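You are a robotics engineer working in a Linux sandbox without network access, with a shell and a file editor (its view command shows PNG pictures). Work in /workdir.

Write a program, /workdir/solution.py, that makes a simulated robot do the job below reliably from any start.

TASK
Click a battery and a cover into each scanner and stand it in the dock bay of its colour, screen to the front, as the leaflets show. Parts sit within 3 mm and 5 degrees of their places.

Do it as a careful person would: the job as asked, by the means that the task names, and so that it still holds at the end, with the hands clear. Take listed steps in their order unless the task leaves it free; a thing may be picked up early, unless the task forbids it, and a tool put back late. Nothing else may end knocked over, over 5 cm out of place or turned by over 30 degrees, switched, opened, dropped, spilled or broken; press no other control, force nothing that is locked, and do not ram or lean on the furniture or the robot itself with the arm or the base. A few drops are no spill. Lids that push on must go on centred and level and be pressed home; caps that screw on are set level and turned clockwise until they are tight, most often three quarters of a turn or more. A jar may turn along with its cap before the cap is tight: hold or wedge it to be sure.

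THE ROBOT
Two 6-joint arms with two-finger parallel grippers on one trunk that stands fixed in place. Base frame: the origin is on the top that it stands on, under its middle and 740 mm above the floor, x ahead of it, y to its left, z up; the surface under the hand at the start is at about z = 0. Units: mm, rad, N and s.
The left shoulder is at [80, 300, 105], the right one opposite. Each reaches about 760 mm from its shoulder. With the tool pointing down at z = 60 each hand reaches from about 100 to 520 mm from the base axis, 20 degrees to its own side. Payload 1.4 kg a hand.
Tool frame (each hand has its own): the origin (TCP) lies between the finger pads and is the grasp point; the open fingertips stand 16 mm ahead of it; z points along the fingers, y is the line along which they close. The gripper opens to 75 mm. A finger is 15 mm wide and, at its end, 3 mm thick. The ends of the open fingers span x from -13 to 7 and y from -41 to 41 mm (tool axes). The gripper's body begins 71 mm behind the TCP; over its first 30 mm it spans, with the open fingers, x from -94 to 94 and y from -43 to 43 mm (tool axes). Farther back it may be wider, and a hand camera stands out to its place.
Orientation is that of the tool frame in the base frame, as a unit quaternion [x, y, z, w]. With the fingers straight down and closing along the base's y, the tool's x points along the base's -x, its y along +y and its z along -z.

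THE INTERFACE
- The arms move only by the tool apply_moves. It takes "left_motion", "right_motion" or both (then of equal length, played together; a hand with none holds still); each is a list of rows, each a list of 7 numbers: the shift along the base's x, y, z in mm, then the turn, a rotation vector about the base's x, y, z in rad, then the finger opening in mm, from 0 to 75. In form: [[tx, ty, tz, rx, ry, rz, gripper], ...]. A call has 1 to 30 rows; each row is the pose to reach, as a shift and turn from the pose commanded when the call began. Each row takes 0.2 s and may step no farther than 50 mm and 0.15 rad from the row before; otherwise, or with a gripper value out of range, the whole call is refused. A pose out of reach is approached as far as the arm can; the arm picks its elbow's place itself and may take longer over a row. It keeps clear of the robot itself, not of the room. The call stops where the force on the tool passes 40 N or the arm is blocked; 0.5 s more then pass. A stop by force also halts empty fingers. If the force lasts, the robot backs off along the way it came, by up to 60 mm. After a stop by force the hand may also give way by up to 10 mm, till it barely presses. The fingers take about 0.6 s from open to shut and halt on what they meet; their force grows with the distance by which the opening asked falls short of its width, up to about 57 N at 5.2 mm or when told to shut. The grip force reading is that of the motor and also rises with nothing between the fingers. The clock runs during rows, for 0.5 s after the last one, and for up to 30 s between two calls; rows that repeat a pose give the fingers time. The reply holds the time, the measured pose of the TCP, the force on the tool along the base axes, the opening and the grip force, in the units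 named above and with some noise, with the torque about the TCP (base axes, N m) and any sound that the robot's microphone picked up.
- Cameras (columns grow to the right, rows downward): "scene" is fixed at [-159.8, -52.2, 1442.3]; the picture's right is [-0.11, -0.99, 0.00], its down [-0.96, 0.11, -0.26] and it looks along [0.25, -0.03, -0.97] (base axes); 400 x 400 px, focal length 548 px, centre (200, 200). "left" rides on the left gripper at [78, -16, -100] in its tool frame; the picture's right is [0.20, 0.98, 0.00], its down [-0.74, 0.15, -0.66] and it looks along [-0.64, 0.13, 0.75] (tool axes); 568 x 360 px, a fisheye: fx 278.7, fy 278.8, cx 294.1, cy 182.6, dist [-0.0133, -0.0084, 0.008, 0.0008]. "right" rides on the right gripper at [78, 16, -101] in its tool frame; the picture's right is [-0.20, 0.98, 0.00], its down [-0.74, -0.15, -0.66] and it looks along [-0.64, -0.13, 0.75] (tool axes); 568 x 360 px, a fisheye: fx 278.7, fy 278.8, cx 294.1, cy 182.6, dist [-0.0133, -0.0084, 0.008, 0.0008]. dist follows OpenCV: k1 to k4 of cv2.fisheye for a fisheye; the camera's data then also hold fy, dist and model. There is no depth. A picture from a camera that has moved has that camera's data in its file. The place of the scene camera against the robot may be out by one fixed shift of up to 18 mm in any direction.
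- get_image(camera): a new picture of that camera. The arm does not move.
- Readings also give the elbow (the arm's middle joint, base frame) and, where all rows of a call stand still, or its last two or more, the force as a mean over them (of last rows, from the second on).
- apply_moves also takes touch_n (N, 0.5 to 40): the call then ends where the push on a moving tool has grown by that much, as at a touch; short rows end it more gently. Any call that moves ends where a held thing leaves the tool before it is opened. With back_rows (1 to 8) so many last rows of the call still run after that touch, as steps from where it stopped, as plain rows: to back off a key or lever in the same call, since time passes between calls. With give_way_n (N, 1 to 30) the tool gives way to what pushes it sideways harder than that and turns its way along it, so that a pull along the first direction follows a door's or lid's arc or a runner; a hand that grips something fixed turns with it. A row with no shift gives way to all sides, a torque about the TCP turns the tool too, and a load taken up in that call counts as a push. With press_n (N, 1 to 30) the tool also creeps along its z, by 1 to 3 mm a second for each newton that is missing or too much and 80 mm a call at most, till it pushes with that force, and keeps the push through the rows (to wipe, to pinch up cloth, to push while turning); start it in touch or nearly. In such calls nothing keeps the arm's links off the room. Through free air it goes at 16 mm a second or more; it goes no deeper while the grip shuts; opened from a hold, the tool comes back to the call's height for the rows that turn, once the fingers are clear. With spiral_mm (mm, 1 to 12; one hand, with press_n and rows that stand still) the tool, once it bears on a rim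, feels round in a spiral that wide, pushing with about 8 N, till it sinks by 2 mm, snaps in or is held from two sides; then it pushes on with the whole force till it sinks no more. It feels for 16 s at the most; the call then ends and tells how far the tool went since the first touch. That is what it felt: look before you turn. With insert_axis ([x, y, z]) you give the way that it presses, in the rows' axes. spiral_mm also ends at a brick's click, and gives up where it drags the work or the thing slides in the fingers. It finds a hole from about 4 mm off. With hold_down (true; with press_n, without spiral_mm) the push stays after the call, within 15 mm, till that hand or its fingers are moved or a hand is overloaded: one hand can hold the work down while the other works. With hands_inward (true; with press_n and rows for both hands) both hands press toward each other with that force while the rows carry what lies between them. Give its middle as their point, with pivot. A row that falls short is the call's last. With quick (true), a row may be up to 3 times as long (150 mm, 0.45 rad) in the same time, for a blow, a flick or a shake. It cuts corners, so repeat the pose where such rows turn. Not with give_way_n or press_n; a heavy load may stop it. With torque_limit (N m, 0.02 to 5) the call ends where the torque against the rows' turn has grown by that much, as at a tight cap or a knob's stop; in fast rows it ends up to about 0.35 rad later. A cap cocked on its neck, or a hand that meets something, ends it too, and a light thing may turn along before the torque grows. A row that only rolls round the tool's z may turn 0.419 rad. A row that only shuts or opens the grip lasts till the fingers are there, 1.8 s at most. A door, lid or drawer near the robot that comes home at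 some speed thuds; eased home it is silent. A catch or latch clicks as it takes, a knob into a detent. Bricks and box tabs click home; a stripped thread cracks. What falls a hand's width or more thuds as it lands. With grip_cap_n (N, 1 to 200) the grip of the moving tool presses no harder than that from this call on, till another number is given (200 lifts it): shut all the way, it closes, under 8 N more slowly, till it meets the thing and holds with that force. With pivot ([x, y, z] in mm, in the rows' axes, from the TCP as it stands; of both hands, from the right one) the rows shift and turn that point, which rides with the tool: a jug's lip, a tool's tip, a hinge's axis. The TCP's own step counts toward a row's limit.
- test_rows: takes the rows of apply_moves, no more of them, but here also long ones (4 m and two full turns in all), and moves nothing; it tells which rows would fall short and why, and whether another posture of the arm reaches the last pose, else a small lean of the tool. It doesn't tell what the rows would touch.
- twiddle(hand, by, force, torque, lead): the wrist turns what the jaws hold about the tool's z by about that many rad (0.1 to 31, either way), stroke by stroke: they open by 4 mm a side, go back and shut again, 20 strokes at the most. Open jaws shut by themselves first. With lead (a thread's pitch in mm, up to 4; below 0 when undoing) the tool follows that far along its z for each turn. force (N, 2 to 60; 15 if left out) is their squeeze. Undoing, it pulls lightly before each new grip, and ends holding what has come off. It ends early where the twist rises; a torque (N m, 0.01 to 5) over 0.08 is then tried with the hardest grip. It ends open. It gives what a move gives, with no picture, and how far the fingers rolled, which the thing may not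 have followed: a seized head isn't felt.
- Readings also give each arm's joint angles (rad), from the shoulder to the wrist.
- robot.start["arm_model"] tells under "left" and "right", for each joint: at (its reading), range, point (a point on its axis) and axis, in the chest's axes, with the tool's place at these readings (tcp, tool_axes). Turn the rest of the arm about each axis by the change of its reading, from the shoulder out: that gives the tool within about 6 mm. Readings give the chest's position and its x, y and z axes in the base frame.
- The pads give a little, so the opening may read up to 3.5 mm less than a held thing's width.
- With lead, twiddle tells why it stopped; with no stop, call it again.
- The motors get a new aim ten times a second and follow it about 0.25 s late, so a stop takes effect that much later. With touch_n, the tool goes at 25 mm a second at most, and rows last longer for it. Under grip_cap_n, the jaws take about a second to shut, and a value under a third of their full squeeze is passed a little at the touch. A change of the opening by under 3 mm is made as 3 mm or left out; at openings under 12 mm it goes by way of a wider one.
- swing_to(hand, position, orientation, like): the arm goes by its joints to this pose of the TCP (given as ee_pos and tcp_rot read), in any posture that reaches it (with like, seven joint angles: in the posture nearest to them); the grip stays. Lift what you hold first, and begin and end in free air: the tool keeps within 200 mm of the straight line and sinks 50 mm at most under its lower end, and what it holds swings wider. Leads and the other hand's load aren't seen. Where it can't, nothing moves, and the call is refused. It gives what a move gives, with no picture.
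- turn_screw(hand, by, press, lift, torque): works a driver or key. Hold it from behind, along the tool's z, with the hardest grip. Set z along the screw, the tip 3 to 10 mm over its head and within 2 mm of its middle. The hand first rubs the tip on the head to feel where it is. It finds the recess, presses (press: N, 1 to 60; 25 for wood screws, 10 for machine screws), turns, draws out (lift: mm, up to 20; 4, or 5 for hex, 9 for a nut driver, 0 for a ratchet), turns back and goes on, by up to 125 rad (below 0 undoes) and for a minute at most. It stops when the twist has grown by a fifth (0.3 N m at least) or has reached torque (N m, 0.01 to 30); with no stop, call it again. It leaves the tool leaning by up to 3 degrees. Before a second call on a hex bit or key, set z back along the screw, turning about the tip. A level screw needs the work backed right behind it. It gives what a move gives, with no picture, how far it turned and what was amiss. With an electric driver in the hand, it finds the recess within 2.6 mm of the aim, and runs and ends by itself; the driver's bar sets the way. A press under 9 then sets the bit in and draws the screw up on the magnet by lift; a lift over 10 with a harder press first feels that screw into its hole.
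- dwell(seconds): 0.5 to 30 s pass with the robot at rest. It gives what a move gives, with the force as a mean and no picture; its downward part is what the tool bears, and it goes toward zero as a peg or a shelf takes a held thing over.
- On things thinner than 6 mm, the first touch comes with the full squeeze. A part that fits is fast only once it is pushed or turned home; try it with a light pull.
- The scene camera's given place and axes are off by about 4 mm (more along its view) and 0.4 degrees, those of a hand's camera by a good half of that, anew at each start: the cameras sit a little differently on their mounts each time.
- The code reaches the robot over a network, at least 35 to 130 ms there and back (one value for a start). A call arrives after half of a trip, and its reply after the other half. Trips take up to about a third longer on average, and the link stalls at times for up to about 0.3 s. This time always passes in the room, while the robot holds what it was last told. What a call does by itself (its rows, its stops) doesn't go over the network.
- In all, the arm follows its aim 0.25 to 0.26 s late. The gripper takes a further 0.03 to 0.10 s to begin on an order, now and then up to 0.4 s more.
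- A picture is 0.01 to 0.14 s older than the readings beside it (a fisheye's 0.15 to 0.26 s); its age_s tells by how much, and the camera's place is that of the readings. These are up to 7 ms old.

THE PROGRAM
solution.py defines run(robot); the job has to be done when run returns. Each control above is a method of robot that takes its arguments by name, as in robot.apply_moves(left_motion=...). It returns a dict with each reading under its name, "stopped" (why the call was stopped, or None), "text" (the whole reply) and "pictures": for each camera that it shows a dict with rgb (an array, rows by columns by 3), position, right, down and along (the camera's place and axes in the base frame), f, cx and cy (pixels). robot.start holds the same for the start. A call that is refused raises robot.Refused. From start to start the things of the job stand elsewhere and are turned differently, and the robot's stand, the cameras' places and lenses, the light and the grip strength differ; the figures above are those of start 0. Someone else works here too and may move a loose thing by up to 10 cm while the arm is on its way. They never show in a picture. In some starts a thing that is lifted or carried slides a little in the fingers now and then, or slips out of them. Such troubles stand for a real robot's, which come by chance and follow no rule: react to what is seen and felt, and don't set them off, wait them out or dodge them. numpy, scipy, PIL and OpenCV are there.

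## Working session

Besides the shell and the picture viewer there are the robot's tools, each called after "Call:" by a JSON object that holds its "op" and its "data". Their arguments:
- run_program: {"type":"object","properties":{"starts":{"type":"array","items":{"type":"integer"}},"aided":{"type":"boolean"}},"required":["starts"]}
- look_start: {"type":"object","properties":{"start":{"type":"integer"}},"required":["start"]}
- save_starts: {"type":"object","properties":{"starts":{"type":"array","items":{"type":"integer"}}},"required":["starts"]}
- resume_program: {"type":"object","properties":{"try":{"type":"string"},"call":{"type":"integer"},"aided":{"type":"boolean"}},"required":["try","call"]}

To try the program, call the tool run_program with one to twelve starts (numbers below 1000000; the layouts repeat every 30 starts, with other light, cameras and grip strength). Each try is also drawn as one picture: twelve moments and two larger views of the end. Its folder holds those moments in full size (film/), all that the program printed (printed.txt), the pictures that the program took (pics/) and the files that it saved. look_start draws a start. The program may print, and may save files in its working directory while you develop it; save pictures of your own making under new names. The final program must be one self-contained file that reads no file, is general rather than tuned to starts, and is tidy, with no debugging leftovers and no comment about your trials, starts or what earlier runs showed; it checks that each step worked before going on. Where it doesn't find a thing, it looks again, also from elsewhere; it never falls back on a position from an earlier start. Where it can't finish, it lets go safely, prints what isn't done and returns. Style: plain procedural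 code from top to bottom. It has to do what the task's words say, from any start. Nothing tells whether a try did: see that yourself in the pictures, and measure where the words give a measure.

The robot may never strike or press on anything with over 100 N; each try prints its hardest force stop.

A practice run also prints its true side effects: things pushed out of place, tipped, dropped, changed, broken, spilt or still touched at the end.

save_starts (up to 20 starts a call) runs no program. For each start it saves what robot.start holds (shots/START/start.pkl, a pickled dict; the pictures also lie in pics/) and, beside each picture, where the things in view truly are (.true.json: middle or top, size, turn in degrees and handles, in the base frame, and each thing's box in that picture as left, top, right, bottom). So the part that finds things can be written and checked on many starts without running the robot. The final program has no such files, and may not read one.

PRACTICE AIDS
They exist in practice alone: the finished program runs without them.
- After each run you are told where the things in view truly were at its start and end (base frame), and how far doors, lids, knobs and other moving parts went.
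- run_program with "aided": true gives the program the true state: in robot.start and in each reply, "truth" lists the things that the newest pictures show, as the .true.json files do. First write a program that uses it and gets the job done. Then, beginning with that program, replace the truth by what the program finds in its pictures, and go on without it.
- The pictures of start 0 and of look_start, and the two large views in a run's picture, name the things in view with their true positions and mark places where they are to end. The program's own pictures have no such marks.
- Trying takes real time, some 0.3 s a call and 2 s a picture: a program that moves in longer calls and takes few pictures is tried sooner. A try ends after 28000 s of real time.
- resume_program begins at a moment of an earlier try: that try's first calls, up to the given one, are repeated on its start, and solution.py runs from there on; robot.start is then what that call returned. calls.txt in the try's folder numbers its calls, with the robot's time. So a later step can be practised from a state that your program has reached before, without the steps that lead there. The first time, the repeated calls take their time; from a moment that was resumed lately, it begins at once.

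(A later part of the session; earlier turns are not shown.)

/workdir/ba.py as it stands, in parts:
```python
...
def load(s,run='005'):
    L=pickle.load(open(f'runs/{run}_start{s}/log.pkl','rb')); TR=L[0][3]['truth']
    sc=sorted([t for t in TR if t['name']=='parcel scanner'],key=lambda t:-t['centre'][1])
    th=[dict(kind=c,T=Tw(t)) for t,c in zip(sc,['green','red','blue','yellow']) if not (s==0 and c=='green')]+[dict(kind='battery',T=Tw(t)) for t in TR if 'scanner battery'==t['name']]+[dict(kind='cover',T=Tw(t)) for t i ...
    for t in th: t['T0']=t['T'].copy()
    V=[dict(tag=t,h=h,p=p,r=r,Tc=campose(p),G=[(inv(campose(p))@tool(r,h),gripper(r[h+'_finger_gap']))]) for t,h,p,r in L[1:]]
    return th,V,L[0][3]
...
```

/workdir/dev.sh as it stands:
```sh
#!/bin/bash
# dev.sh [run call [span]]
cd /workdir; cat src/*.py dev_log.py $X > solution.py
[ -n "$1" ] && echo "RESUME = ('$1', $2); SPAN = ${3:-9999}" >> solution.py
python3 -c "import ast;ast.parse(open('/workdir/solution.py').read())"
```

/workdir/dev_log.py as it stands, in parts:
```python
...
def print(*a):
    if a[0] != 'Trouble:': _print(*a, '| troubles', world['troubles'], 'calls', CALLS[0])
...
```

View /workdir/tmp/b.png

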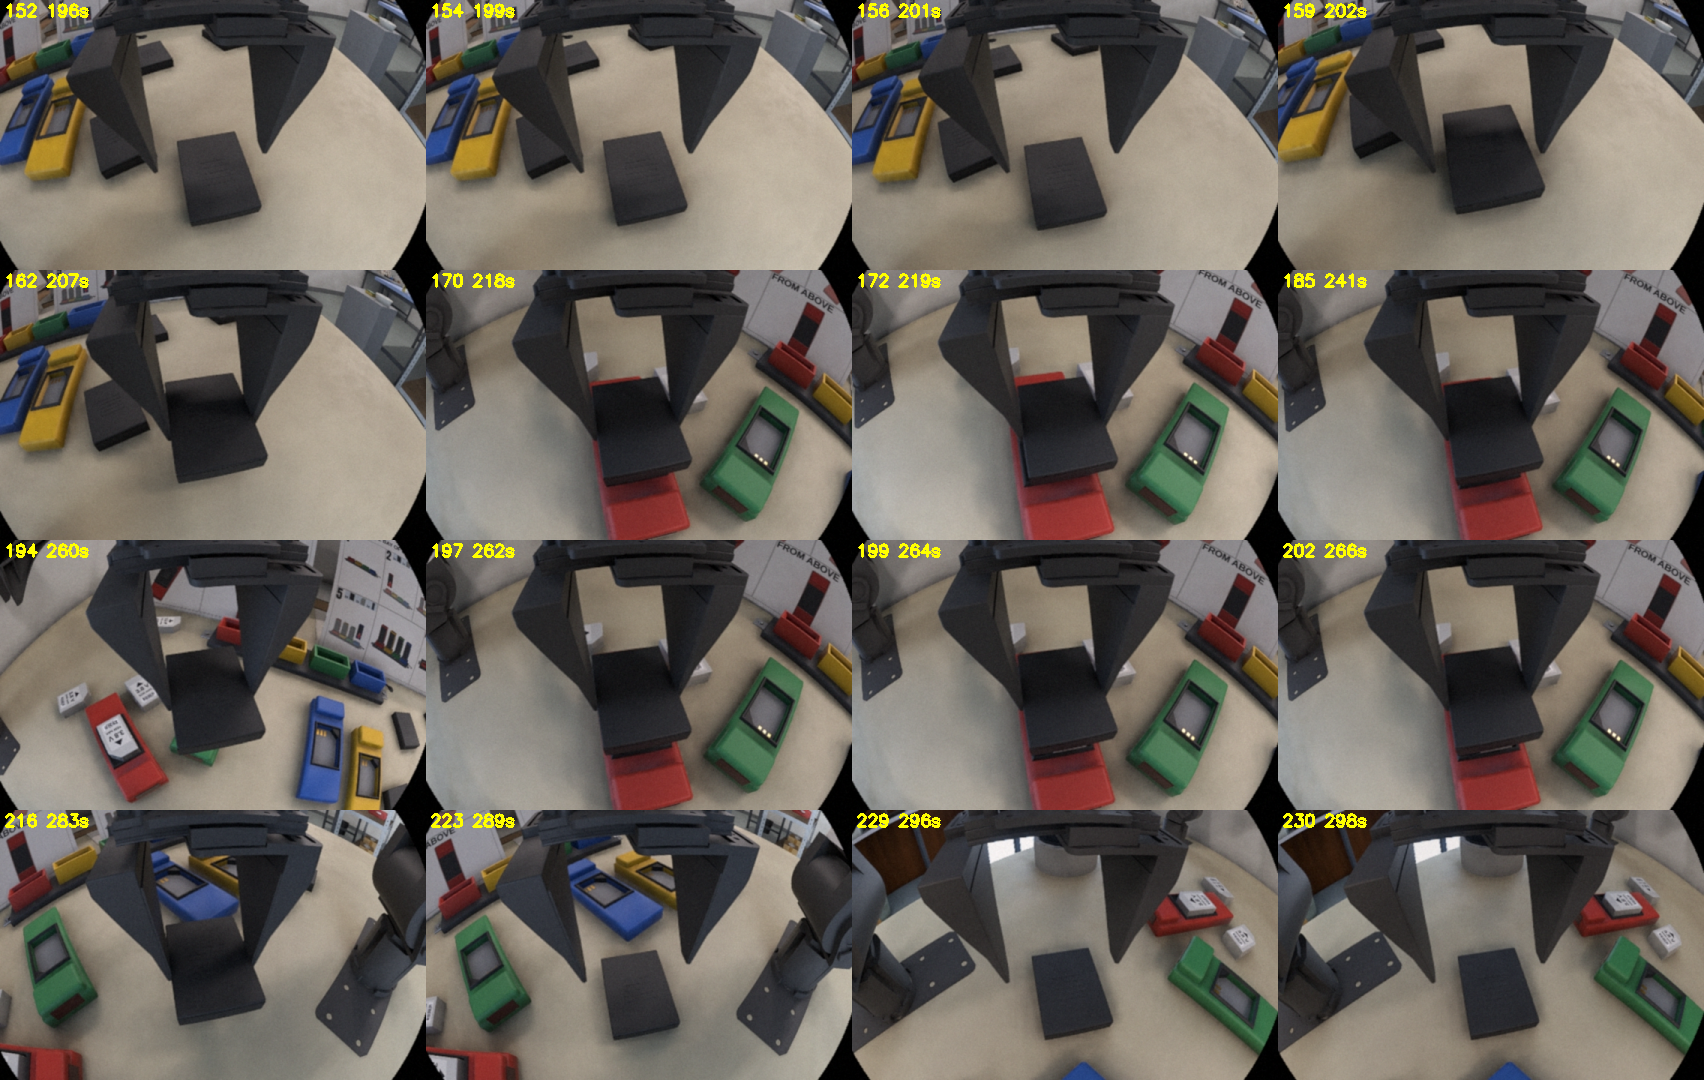

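Call:
{"op": "run_program", "data": {"starts": [224,225,226,227,228,229]}}

```text
start 224: the program ran to its end; ended at 1036 s after 914 calls; force stops 1, the hardest at 40 N; side effects: none; picture: runs/044_start224/film.png
truly, at the start (base frame, mm): parcel scanner middle [263.0, 94.0, 14.0], turned 79.0 degrees; parcel scanner middle [263.0, -110.0, 14.0], turned -88.0 degrees; parcel scanner middle [304.0, 205.0, 14.0], turned -96.0 degrees; parcel scanner middle [291.0, 3.0, 14.0], turned -87.0 degrees; scanner battery middle [145.0, 230.0, 9.0], turned -118.0 degrees; battery cover middle [176.0, -199.0, 7.0], turned -124.0 degrees; scanner battery middle [254.0, 397.0, 9.0], turned -124.0 degrees; battery cover middle [231.0, -340.0, 7.0], turned -59.0 degrees; scanner battery middle [355.0, 295.0, 9.0], turned -90.0 degrees; battery cover middle [440.0, -241.0, 7.0], turned -109.0 degrees; scanner battery middle [445.0, 397.0, 9.0], turned -87.0 degrees; battery cover middle [305.0, -215.0, 7.0], turned -178.0 degrees; leaflet middle [604.0, 273.0, 133.0], turned -90.0 degrees; leaflet middle [604.0, -197.0, 133.0], turned -90.0 degrees; trial parcel middle [795.0, 348.0, 25.0], turned 98.0 degrees
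truly, at the end (base frame, mm): parcel scanner middle [462.0, 169.0, 87.0], turned 90.0 degrees; parcel scanner middle [460.0, 81.0, 87.0], turned 90.0 degrees; parcel scanner middle [460.0, -5.0, 87.0], turned 90.0 degrees; parcel scanner middle [461.0, -92.0, 87.0], turned 90.0 degrees; battery cover middle [471.0, -5.0, 87.0], turned 90.0 degrees; battery cover middle [471.0, 81.0, 87.0], turned 90.0 degrees; battery cover middle [472.0, -92.0, 87.0], turned -90.0 degrees; battery cover middle [473.0, 169.0, 87.0], turned -90.0 degrees; leaflet middle [604.0, 273.0, 133.0], turned -90.0 degrees; leaflet middle [604.0, -197.0, 133.0], turned -90.0 degrees
Trouble: the move was stopped: the scanner slipped out of the fingers
Trouble: the left hand does not get to its place
Trouble: the move was stopped: the battery slipped out of the fingers
Trouble: the move was stopped: the pose is out of reach
All four scanners stand in their bays.

start 225: the program ran to its end; ended at 994 s after 875 calls; force stops 0; side effects: none; picture: runs/044_start225/film.png
truly, at the start (base frame, mm): parcel scanner middle [227.0, 29.0, 14.0], turned -101.0 degrees; parcel scanner middle [227.0, -141.0, 14.0], turned -84.0 degrees; parcel scanner middle [266.0, 136.0, 14.0], turned -83.0 degrees; parcel scanner middle [245.0, -60.0, 14.0], turned -88.0 degrees; scanner battery middle [93.0, 136.0, 9.0], turned 22.0 degrees; battery cover middle [202.0, -261.0, 7.0], turned 134.0 degrees; scanner battery middle [212.0, 342.0, 9.0], turned -80.0 degrees; battery cover middle [211.0, -361.0, 7.0], turned -83.0 degrees; scanner battery middle [271.0, 248.0, 9.0], turned 83.0 degrees; battery cover middle [350.0, -246.0, 7.0], turned -112.0 degrees; scanner battery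 middle [364.0, 321.0, 9.0], turned -73.0 degrees; battery cover middle [379.0, -377.0, 7.0], turned -108.0 degrees; leaflet middle [557.0, -254.0, 133.0], turned -89.0 degrees; leaflet middle [558.0, 209.0, 133.0], turned -91.0 degrees; trial parcel middle [745.0, 298.0, 25.0], turned 98.0 degrees; trial parcel middle [745.0, -352.0, 23.0], turned 83.0 degrees
truly, at the end (base frame, mm): parcel scanner middle [410.0, 119.0, 87.0], turned 90.0 degrees; parcel scanner middle [410.0, 31.0, 87.0], turned 90.0 degrees; parcel scanner middle [410.0, -55.0, 87.0], turned 90.0 degrees; parcel scanner middle [411.0, -142.0, 87.0], turned 90.0 degrees; battery cover middle [421.0, 31.0, 87.0], turned -90.0 degrees; battery cover middle [421.0, 119.0, 87.0], turned -90.0 degrees; battery cover middle [421.0, -55.0, 87.0], turned -90.0 degrees; battery cover middle [422.0, -142.0, 87.0], turned -90.0 degrees; leaflet middle [557.0, -254.0, 133.0], turned -89.0 degrees; leaflet middle [558.0, 209.0, 133.0], turned -91.0 degrees
All four scanners stand in their bays.

start 226: the program ran to its end; ended at 858 s after 782 calls; force stops 0; side effects: none; picture: runs/044_start226/film.png
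truly, at the start (base frame, mm): parcel scanner middle [322.0, -118.0, 14.0], turned -90.0 degrees; parcel scanner middle [276.0, -314.0, 14.0], turned -83.0 degrees; parcel scanner middle [241.0, -42.0, 14.0], turned -87.0 degrees; parcel scanner middle [253.0, -221.0, 14.0], turned -86.0 degrees; scanner battery middle [217.0, 106.0, 9.0], turned -83.0 degrees; battery cover middle [258.0, -401.0, 7.0], turned -88.0 degrees; scanner battery middle [362.0, 267.0, 9.0], turned -90.0 degrees; battery cover middle [139.0, -438.0, 7.0], turned -69.0 degrees; scanner battery middle [327.0, 66.0, 9.0], turned -129.0 degrees; battery cover middle [369.0, -405.0, 7.0], turned -95.0 degrees; scanner battery middle [426.0, 103.0, 9.0], turned -82.0 degrees; battery cover middle [382.0, -520.0, 7.0], turned -79.0 degrees; leaflet middle [604.0, -397.0, 133.0], turned -90.0 degrees; leaflet middle [613.0, 53.0, 133.0], turned -90.0 degrees; trial parcel middle [805.0, 308.0, 35.0], turned 86.0 degrees
truly, at the end (base frame, mm): parcel scanner middle [461.0, -31.0, 87.0], turned 90.0 degrees; parcel scanner middle [460.0, -119.0, 87.0], turned 90.0 degrees; parcel scanner middle [460.0, -205.0, 87.0], turned 90.0 degrees; parcel scanner middle [461.0, -292.0, 87.0], turned 90.0 degrees; battery cover middle [472.0, -119.0, 87.0], turned 90.0 degrees; battery cover middle [472.0, -292.0, 87.0], turned 90.0 degrees; battery cover middle [472.0, -31.0, 87.0], turned 90.0 degrees; battery cover middle [471.0, -205.0, 87.0], turned 90.0 degrees; leaflet middle [604.0, -397.0, 133.0], turned -90.0 degrees; leaflet middle [613.0, 53.0, 133.0], turned -90.0 degrees
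All four scanners stand in their bays.

start 227: the program ran to its end; ended at 1587 s after 1208 calls; force stops 0; side effects: none; picture: runs/044_start227/film.png
truly, at the start (base frame, mm): parcel scanner middle [282.0, -25.0, 14.0], turned -82.0 degrees; parcel scanner middle [279.0, -195.0, 14.0], turned -89.0 degrees; parcel scanner middle [285.0, 96.0, 14.0], turned -94.0 degrees; parcel scanner middle [295.0, -110.0, 14.0], turned -88.0 degrees; scanner battery middle [241.0, 192.0, 9.0], turned 121.0 degrees; battery cover middle [248.0, -277.0, 7.0], turned -68.0 degrees; scanner battery middle [235.0, 307.0, 9.0], turned -85.0 degrees; battery cover middle [146.0, -379.0, 7.0], turned -107.0 degrees; scanner battery middle [356.0, 210.0, 9.0], turned 94.0 degrees; battery cover middle [354.0, -285.0, 7.0], turned -55.0 degrees; scanner battery middle [359.0, 285.0, 9.0], turned -103.0 degrees; battery cover middle [395.0, -457.0, 7.0], turned -61.0 degrees; leaflet middle [606.0, -306.0, 133.0], turned -92.0 degrees; leaflet middle [607.0, 141.0, 133.0], turned -91.0 degrees; trial parcel middle [803.0, 406.0, 88.0], turned 97.0 degrees; trial parcel middle [805.0, 408.0, 120.0], turned 81.0 degrees
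truly, at the end (base frame, mm): parcel scanner middle [462.0, 68.0, 87.0], turned 90.0 degrees; parcel scanner middle [460.0, -18.0, 87.0], turned 91.0 degrees; parcel scanner middle [460.0, -105.0, 87.0], turned 89.0 degrees; parcel scanner middle [461.0, -192.0, 87.0], turned 90.0 degrees; battery cover middle [471.0, -18.0, 87.0], turned 91.0 degrees; battery cover middle [472.0, -192.0, 87.0], turned 90.0 degrees; battery cover middle [473.0, 68.0, 87.0], turned 90.0 degrees; battery cover middle [471.0, -106.0, 87.0], turned 89.0 degrees; leaflet middle [606.0, -306.0, 133.0], turned -92.0 degrees; leaflet middle [607.0, 141.0, 133.0], turned -91.0 degrees
Trouble: the scanner is not where it was
Trouble: no scanner is to be seen
Trouble: something lies under the battery
Trouble: something lies under the battery
Trouble: something lies under the battery
Trouble: something lies under the battery
Trouble: something lies under the battery
Trouble: the cover is not where it was
All four scanners stand in their bays.

start 228: the program ran to its end; ended at 1117 s after 887 calls; force stops 0; side effects: none; picture: runs/044_start228/film.png
truly, at the start (base frame, mm): parcel scanner middle [295.0, -21.0, 14.0], turned -102.0 degrees; parcel scanner middle [273.0, -231.0, 14.0], turned -96.0 degrees; parcel scanner middle [297.0, 87.0, 14.0], turned 103.0 degrees; parcel scanner middle [279.0, -133.0, 14.0], turned -91.0 degrees; battery cover middle [130.0, -182.0, 7.0], turned -107.0 degrees; scanner battery middle [188.0, 197.0, 9.0], turned -107.0 degrees; battery cover middle [161.0, -365.0, 7.0], turned 104.0 degrees; scanner battery middle [293.0, 169.0, 9.0], turned -98.0 degrees; battery cover middle [373.0, -310.0, 7.0], turned -87.0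 degrees; scanner battery middle [357.0, 311.0, 9.0], turned -35.0 degrees; battery cover middle [429.0, -414.0, 7.0], turned -66.0 degrees; leaflet middle [601.0, -261.0, 133.0], turned -93.0 degrees; leaflet middle [597.0, 228.0, 133.0], turned -85.0 degrees; trial parcel middle [795.0, 248.0, 25.0], turned 98.0 degrees; trial parcel middle [795.0, -402.0, 23.0], turned 83.0 degrees
truly, at the end (base frame, mm): parcel scanner middle [461.0, 68.0, 87.0], turned 90.0 degrees; parcel scanner middle [460.0, -19.0, 87.0], turned 91.0 degrees; parcel scanner middle [460.0, -106.0, 87.0], turned 90.0 degrees; parcel scanner middle [460.0, -193.0, 87.0], turned 90.0 degrees; battery cover middle [471.0, -19.0, 87.0], turned 91.0 degrees; battery cover middle [472.0, -193.0, 87.0], turned 90.0 degrees; battery cover middle [472.0, 68.0, 87.0], turned 90.0 degrees; battery cover middle [471.0, -106.0, 87.0], turned -90.0 degrees; leaflet middle [601.0, -261.0, 133.0], turned -93.0 degrees; leaflet middle [597.0, 228.0, 133.0], turned -85.0 degrees
Trouble: no clear way for the right hand
Trouble: the cover cannot be taken as planned
Trouble: the left hand does not get to its place
Trouble: the move was stopped: the scanner slipped out of the fingers
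All four scanners stand in their bays.

start 229: the program ran to its end; ended at 880 s after 743 calls; force stops 0; side effects: none; picture: runs/044_start229/film.png
truly, at the start (base frame, mm): parcel scanner middle [265.0, 181.0, 14.0], turned -89.0 degrees; parcel scanner middle [317.0, -19.0, 14.0], turned -82.0 degrees; parcel scanner middle [255.0, 263.0, 14.0], turned -88.0 degrees; parcel scanner middle [313.0, 74.0, 14.0], turned -94.0 degrees; scanner battery middle [257.0, 382.0, 9.0], turned -62.0 degrees; battery cover middle [172.0, -60.0, 7.0], turned -112.0 degrees; scanner battery middle [208.0, 474.0, 9.0], turned -114.0 degrees; battery cover middle [149.0, -188.0, 7.0], turned 42.0 degrees; scanner battery middle [446.0, 422.0, 9.0], turned -68.0 degrees; battery cover middle [330.0, -122.0, 7.0], turned -87.0 degrees; scanner battery middle [348.0, 372.0, 9.0], turned -59.0 degrees; battery cover middle [333.0, -213.0, 7.0], turned -63.0 degrees; leaflet middle [602.0, 367.0, 133.0], turned -88.0 degrees; leaflet middle [602.0, -154.0, 133.0], turned -93.0 degrees; trial parcel middle [805.0, -367.0, 80.0], turned 84.0 degrees; trial parcel middle [795.0, -202.0, 23.0], turned 83.0 degrees
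truly, at the end (base frame, mm): parcel scanner middle [460.0, 269.0, 87.0], turned 90.0 degrees; parcel scanner middle [460.0, 182.0, 87.0], turned 90.0 degrees; parcel scanner middle [460.0, 94.0, 87.0], turned 90.0 degrees; parcel scanner middle [460.0, 7.0, 87.0], turned 90.0 degrees; battery cover middle [471.0, 269.0, 87.0], turned -90.0 degrees; battery cover middle [472.0, 7.0, 87.0], turned -90.0 degrees; battery cover middle [472.0, 182.0, 87.0], turned 90.0 degrees; battery cover middle [472.0, 94.0, 87.0], turned 90.0 degrees; leaflet middle [602.0, 367.0, 133.0], turned -88.0 degrees; leaflet middle [602.0, -154.0, 133.0], turned -93.0 degrees
Trouble: the move was stopped: the battery slipped out of the fingers
Trouble: the move was stopped: the scanner slipped out of the fingers
All four scanners stand in their bays.
```

```bash
cd /workdir; cat runs/04[234]_start2*/printed.txt | sort | uniq -c | sort -rn; grep -l slipped runs/04[234]_start2*/printed.txt | wc -l
```

```text
     30 All four scanners stand in their bays.
     12 Trouble: the move was stopped: the scanner slipped out of the fingers
      7 Trouble: the move was stopped: the battery slipped out of the fingers
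      5 Trouble: something lies under the battery
      4 Trouble: the scanner is not where it was
      4 Trouble: the battery is not where it was
      2 Trouble: the left hand does not get to its place
      2 Trouble: the cover is not where it was
      2 Trouble: the cover cannot be taken as planned
      2 Trouble: no clear way for the right hand
      1 Trouble: the scanner has moved
      1 Trouble: the right arm is held up
      1 Trouble: the move was stopped: the pose is out of reach
      1 Trouble: the move was stopped: the cover slipped out of the fingers
      1 Trouble: the cover does not go into its seat
      1 Trouble: no scanner is to be seen
      1 Trouble: no clear way for the left hand
11
```

View /workdir/runs/044_start227/film.png

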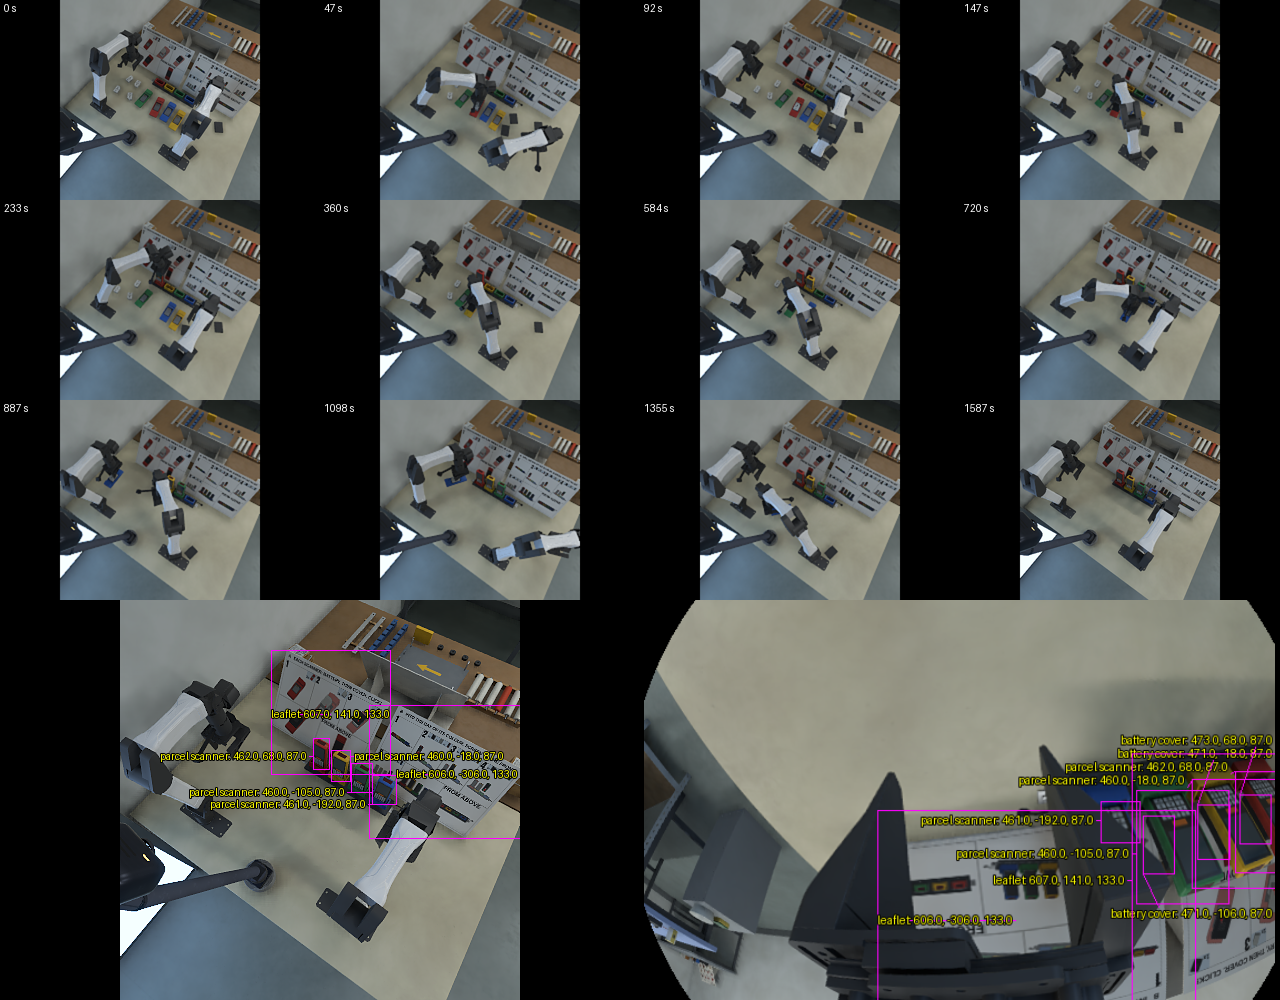

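```bash
cd /workdir && python3 - <<'EOF'
import cv2,glob,numpy as np,os
run='runs/044_start227'
T={int(l.split()[0]):float(l.split()[1]) for l in open(run+'/calls.txt')}
fs=sorted((int(os.path.basename(f).split('_')[0]),f) for f in glob.glob(run+'/pics/*_left.png'))
fs=[(c,f) for c,f in fs if c and 700<T.get(c,0)<800]
print([(c,T[c]) for c,f in fs])
pick=fs[-12:] if len(fs)<=12 else [fs[int(i)] for i in np.linspace(0,len(fs)-1,12).round()]
ims=[]
for c,f in pick:
    im=np.ascontiguousarray(cv2.resize(cv2.imread(f)[::-1,::-1],None,fx=.7,fy=.7,interpolation=cv2.INTER_AREA)); cv2.putText(im,'%d %.0fs'%(c,T[c]),(4,16),0,.55,(0,255,255),2); ims.append(im)
while len(ims)<12: ims.append(ims[0]*0)
cv2.imwrite('tmp/b.png',np.vstack([np.hstack(ims[i:i+4]) for i in range(0,12,4)]))
EOF
```

```text
[(600, 700.6), (603, 705.7), (656, 766.6), (657, 767.6), (660, 769.7), (667, 776.5), (669, 779.0), (674, 783.3), (677, 787.0), (683, 792.8), (687, 796.6), (688, 797.6)]
```

View /workdir/tmp/b.png

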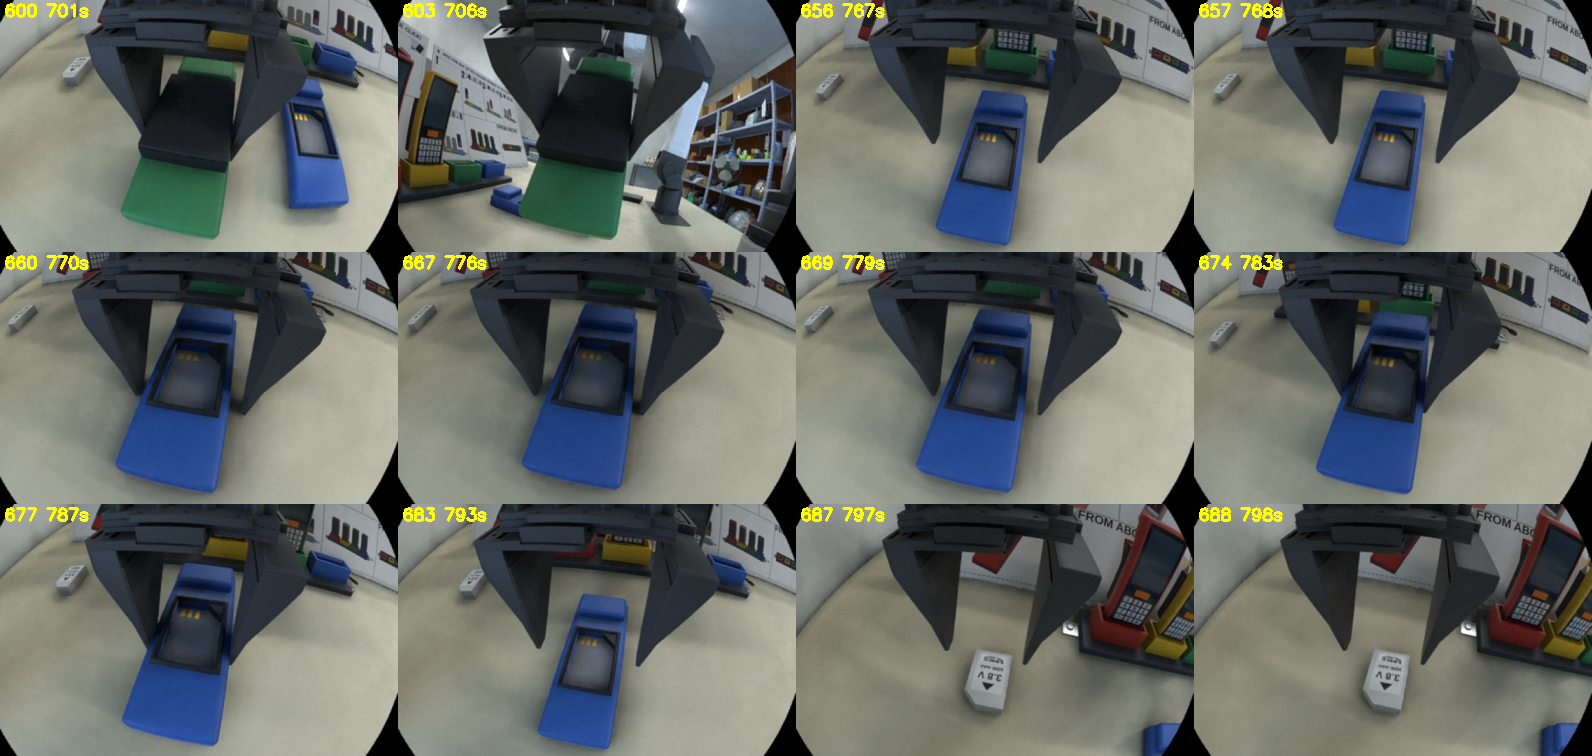

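```bash
cd /workdir && python3 - <<'EOF'
import cv2,glob,numpy as np,os
run='runs/044_start227'
T={int(l.split()[0]):float(l.split()[1]) for l in open(run+'/calls.txt')}
fs=sorted((int(os.path.basename(f).split('_')[0]),f) for f in glob.glob(run+'/pics/*_left.png'))
fs=[(c,f) for c,f in fs if c and 800<T.get(c,0)<890]
print([(c,T[c]) for c,f in fs])
pick=fs[-12:] if len(fs)<=12 else [fs[int(i)] for i in np.linspace(2,len(fs)-1,12).round()]
ims=[]
for c,f in pick:
    im=np.ascontiguousarray(cv2.imread(f)[::-1,::-1][40:360,130:450]); cv2.putText(im,'%d %.0fs'%(c,T[c]),(4,16),0,.55,(0,255,255),2); ims.append(im)
while len(ims)<12: ims.append(ims[0]*0)
cv2.imwrite('tmp/b.png',np.vstack([np.hstack(ims[i:i+6]) for i in range(0,12,6)]))
EOF
```

```text
[(691, 800.7), (694, 803.5), (697, 806.6), (702, 811.1), (704, 813.2), (707, 815.8), (714, 822.5), (721, 829.4), (728, 836.3), (736, 844.5), (739, 852.0), (747, 871.9), (754, 885.0)]
```

View /workdir/tmp/b.png

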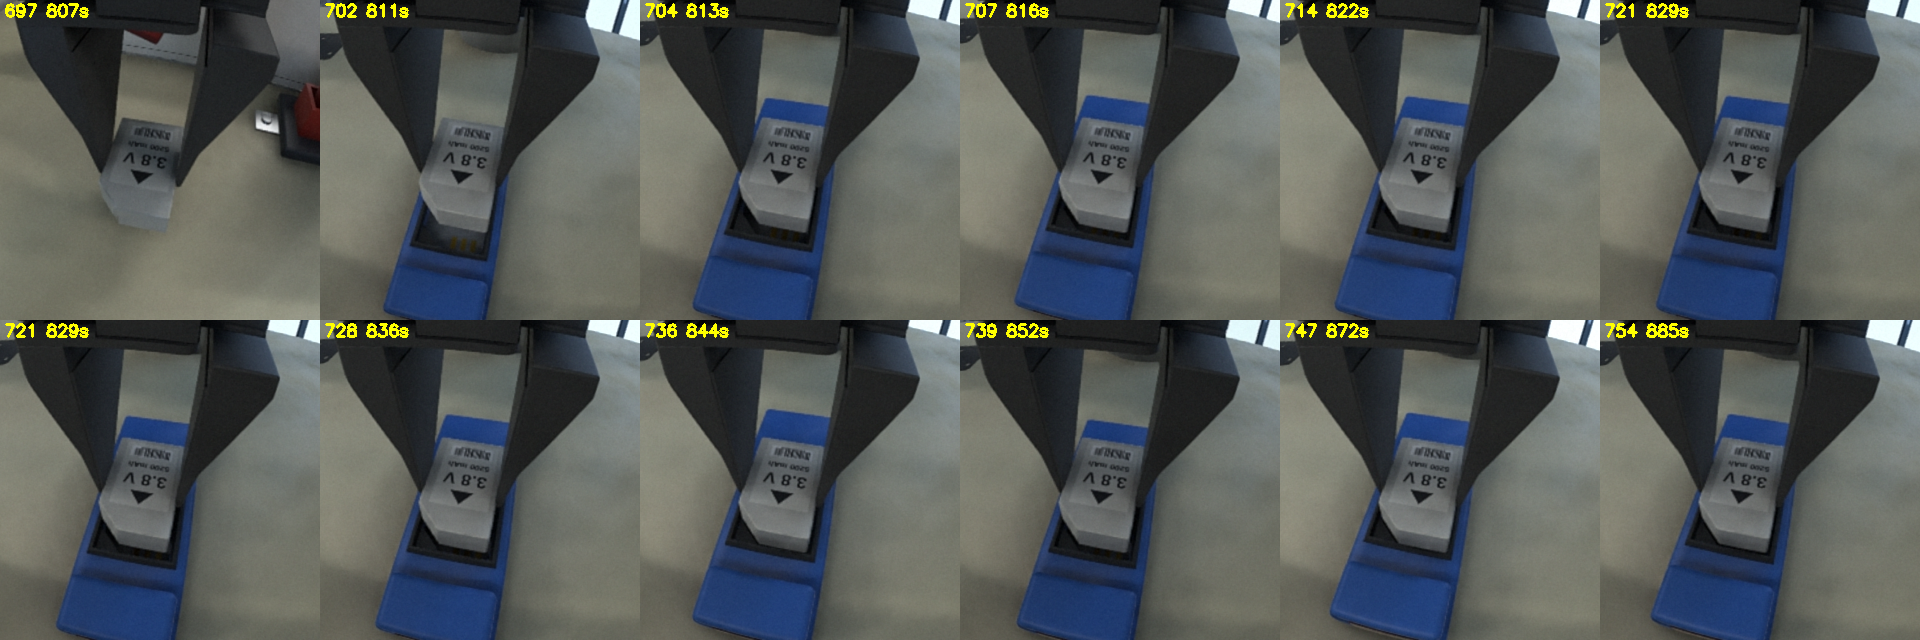

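```bash
cd /workdir; ./dev.sh; sed -n 728,775p runs/044_start227/calls.txt | awk '{printf "%s:%s:%s ",$1,$2,substr($4,1,1)}'
```

```text
728:836.3:a 729:836.4:g 730:837.6:d 731:837.8:g 732:839.0:d 733:841.2:a 734:842.2:a 735:843.8:a 736:844.5:t 737:847.9:a 738:848.0:g 739:852.0:t 740:855.6:a 741:855.8:g 742:860.1:t 743:863.7:a 744:863.8:g 745:868.1:t 746:871.8:a 747:871.9:g 748:877.2:a 749:877.4:t 750:880.6:a 751:880.8:t 752:883.6:a 753:883.7:g 754:885.0:t 755:886.7:a 756:886.8:g 757:888.1:t 758:889.9:a 759:890.0:g 760:891.6:t 761:894.4:a 762:894.5:t 763:897.4:a 764:897.5:g 765:901.4:t 766:905.0:a 767:905.2:g 768:908.6:t 769:911.5:a 770:911.6:g 771:914.2:t 772:917.1:a 773:917.2:t 774:919.9:a 775:920.0:g 
```

Call:
{"op": "run_program", "data": {"starts": [227], "aided": true}}

```text
start 227: the program ran to its end; ended at 980 s after 857 calls; force stops 0; side effects: none; picture: runs/045_start227/film.png
truly, at the start (base frame, mm): parcel scanner middle [282.0, -25.0, 14.0], turned -82.0 degrees; parcel scanner middle [279.0, -195.0, 14.0], turned -89.0 degrees; parcel scanner middle [285.0, 96.0, 14.0], turned -94.0 degrees; parcel scanner middle [295.0, -110.0, 14.0], turned -88.0 degrees; scanner battery middle [241.0, 192.0, 9.0], turned 121.0 degrees; battery cover middle [248.0, -277.0, 7.0], turned -68.0 degrees; scanner battery middle [235.0, 307.0, 9.0], turned -85.0 degrees; battery cover middle [146.0, -379.0, 7.0], turned -107.0 degrees; scanner battery middle [356.0, 210.0, 9.0], turned 94.0 degrees; battery cover middle [354.0, -285.0, 7.0], turned -55.0 degrees; scanner battery middle [359.0, 285.0, 9.0], turned -103.0 degrees; battery cover middle [395.0, -457.0, 7.0], turned -61.0 degrees; leaflet middle [606.0, -306.0, 133.0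], turned -92.0 degrees; leaflet middle [607.0, 141.0, 133.0], turned -91.0 degrees; trial parcel middle [803.0, 406.0, 88.0], turned 97.0 degrees; trial parcel middle [805.0, 408.0, 120.0], turned 81.0 degrees
truly, at the end (base frame, mm): parcel scanner middle [460.0, 68.0, 87.0], turned 89.0 degrees; parcel scanner middle [460.0, -18.0, 87.0], turned 91.0 degrees; parcel scanner middle [460.0, -106.0, 87.0], turned 92.0 degrees; parcel scanner middle [460.0, -192.0, 87.0], turned 91.0 degrees; battery cover middle [471.0, -18.0, 87.0], turned 91.0 degrees; battery cover middle [471.0, -192.0, 87.0], turned -89.0 degrees; battery cover middle [471.0, 68.0, 87.0], turned 89.0 degrees; battery cover middle [471.0, -105.0, 87.0], turned 92.0 degrees; leaflet middle [606.0, -306.0, 133.0], turned -92.0 degrees; leaflet middle [607.0, 141.0, 133.0], turned -91.0 degrees
All four scanners stand in their bays. | troubles 1 calls 857
```

```bash
cd /workdir && python3 - <<'EOF'
import cv2,glob,numpy as np,os,json
run='runs/044_start227'
C=[l.split() for l in open(run+'/calls.txt')]
G=[(int(c[0]),float(c[1])) for c in C if c[3]=='get_image']
fs=sorted((int(os.path.basename(f).split('_')[0]),f) for f in glob.glob(run+'/pics/*.png'))
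fs=[x for x in fs if x[0]]
print(len(G),len(fs))
M=[(g[0],g[1],f[1]) for g,f in zip(G,fs) if 640<g[0]<745]
for c,t,f in M: print(c,t,os.path.basename(f),np.round(json.load(open(f[:-3]+'json'))['position'],1))
print(' '.join('%s%s'%(c[0],c[3][0]) for c in C if 680<int(c[0])<740))
ims=[]
for c,t,f in M[-12:]:
    im=np.ascontiguousarray(cv2.imread(f)[::-1,::-1][40:360,130:450]); cv2.putText(im,'%d %.0fs'%(c,t),(4,16),0,.55,(0,255,255),2); ims.append(im)
cv2.imwrite('tmp/b.png',np.vstack([np.hstack(ims[i:i+6]) for i in range(0,12,6)]))
EOF
```

```text
333 333
641 745.0 694_left.png [277.9 179.6 127.4]
644 748.6 697_left.png [278.1 179.8 160.1]
648 758.1 702_left.png [333.9  20.7 175.3]
650 760.2 704_left.png [331.1  22.3 153.1]
653 763.0 707_left.png [332.2  22.3 154.6]
660 769.7 714_left.png [331.8  21.1 152.3]
667 776.5 721_left.png [332.5  20.4 152.8]
674 783.3 728_left.png [332.6  20.2 152. ]
682 791.8 736_left.png [332.6  20.7 148.7]
685 794.1 739_left.png [334.9  19.2 153. ]
692 800.8 747_left.png [335.   20.4 150.1]
699 807.7 754_left.png [332.   18.9 149.7]
706 814.3 761_left.png [331.9  19.  148.5]
713 821.1 768_left.png [329.3  17.  148.4]
721 829.4 776_left.png [325.6  15.3 144.6]
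724 831.7 779_left.png [325.4  16.7 146.7]
729 836.4 784_left.png [323.9  17.5 151.3]
731 837.8 786_left.png [323.9  17.5 151.3]
738 848.0 794_left.png [184.9 134.2 255.2]
741 855.8 797_left.png [207.1 101.8 251.6]
744 863.8 800_left.png [164.9 -57.5 244.4]
681a 682g 683a 684a 685g 686a 687a 688a 689a 690a 691a 692g 693a 694a 695a 696a 697a 698a 699g 700a 701a 702a 703a 704a 705a 706g 707a 708a 709a 710a 711a 712a 713g 714a 715a 716a 717a 718a 719a 720a 721g 722a 723a 724g 725a 726a 727a 728a 729g 730d 731g 732d 733a 734a 735a 736t 737a 738g 739t
```

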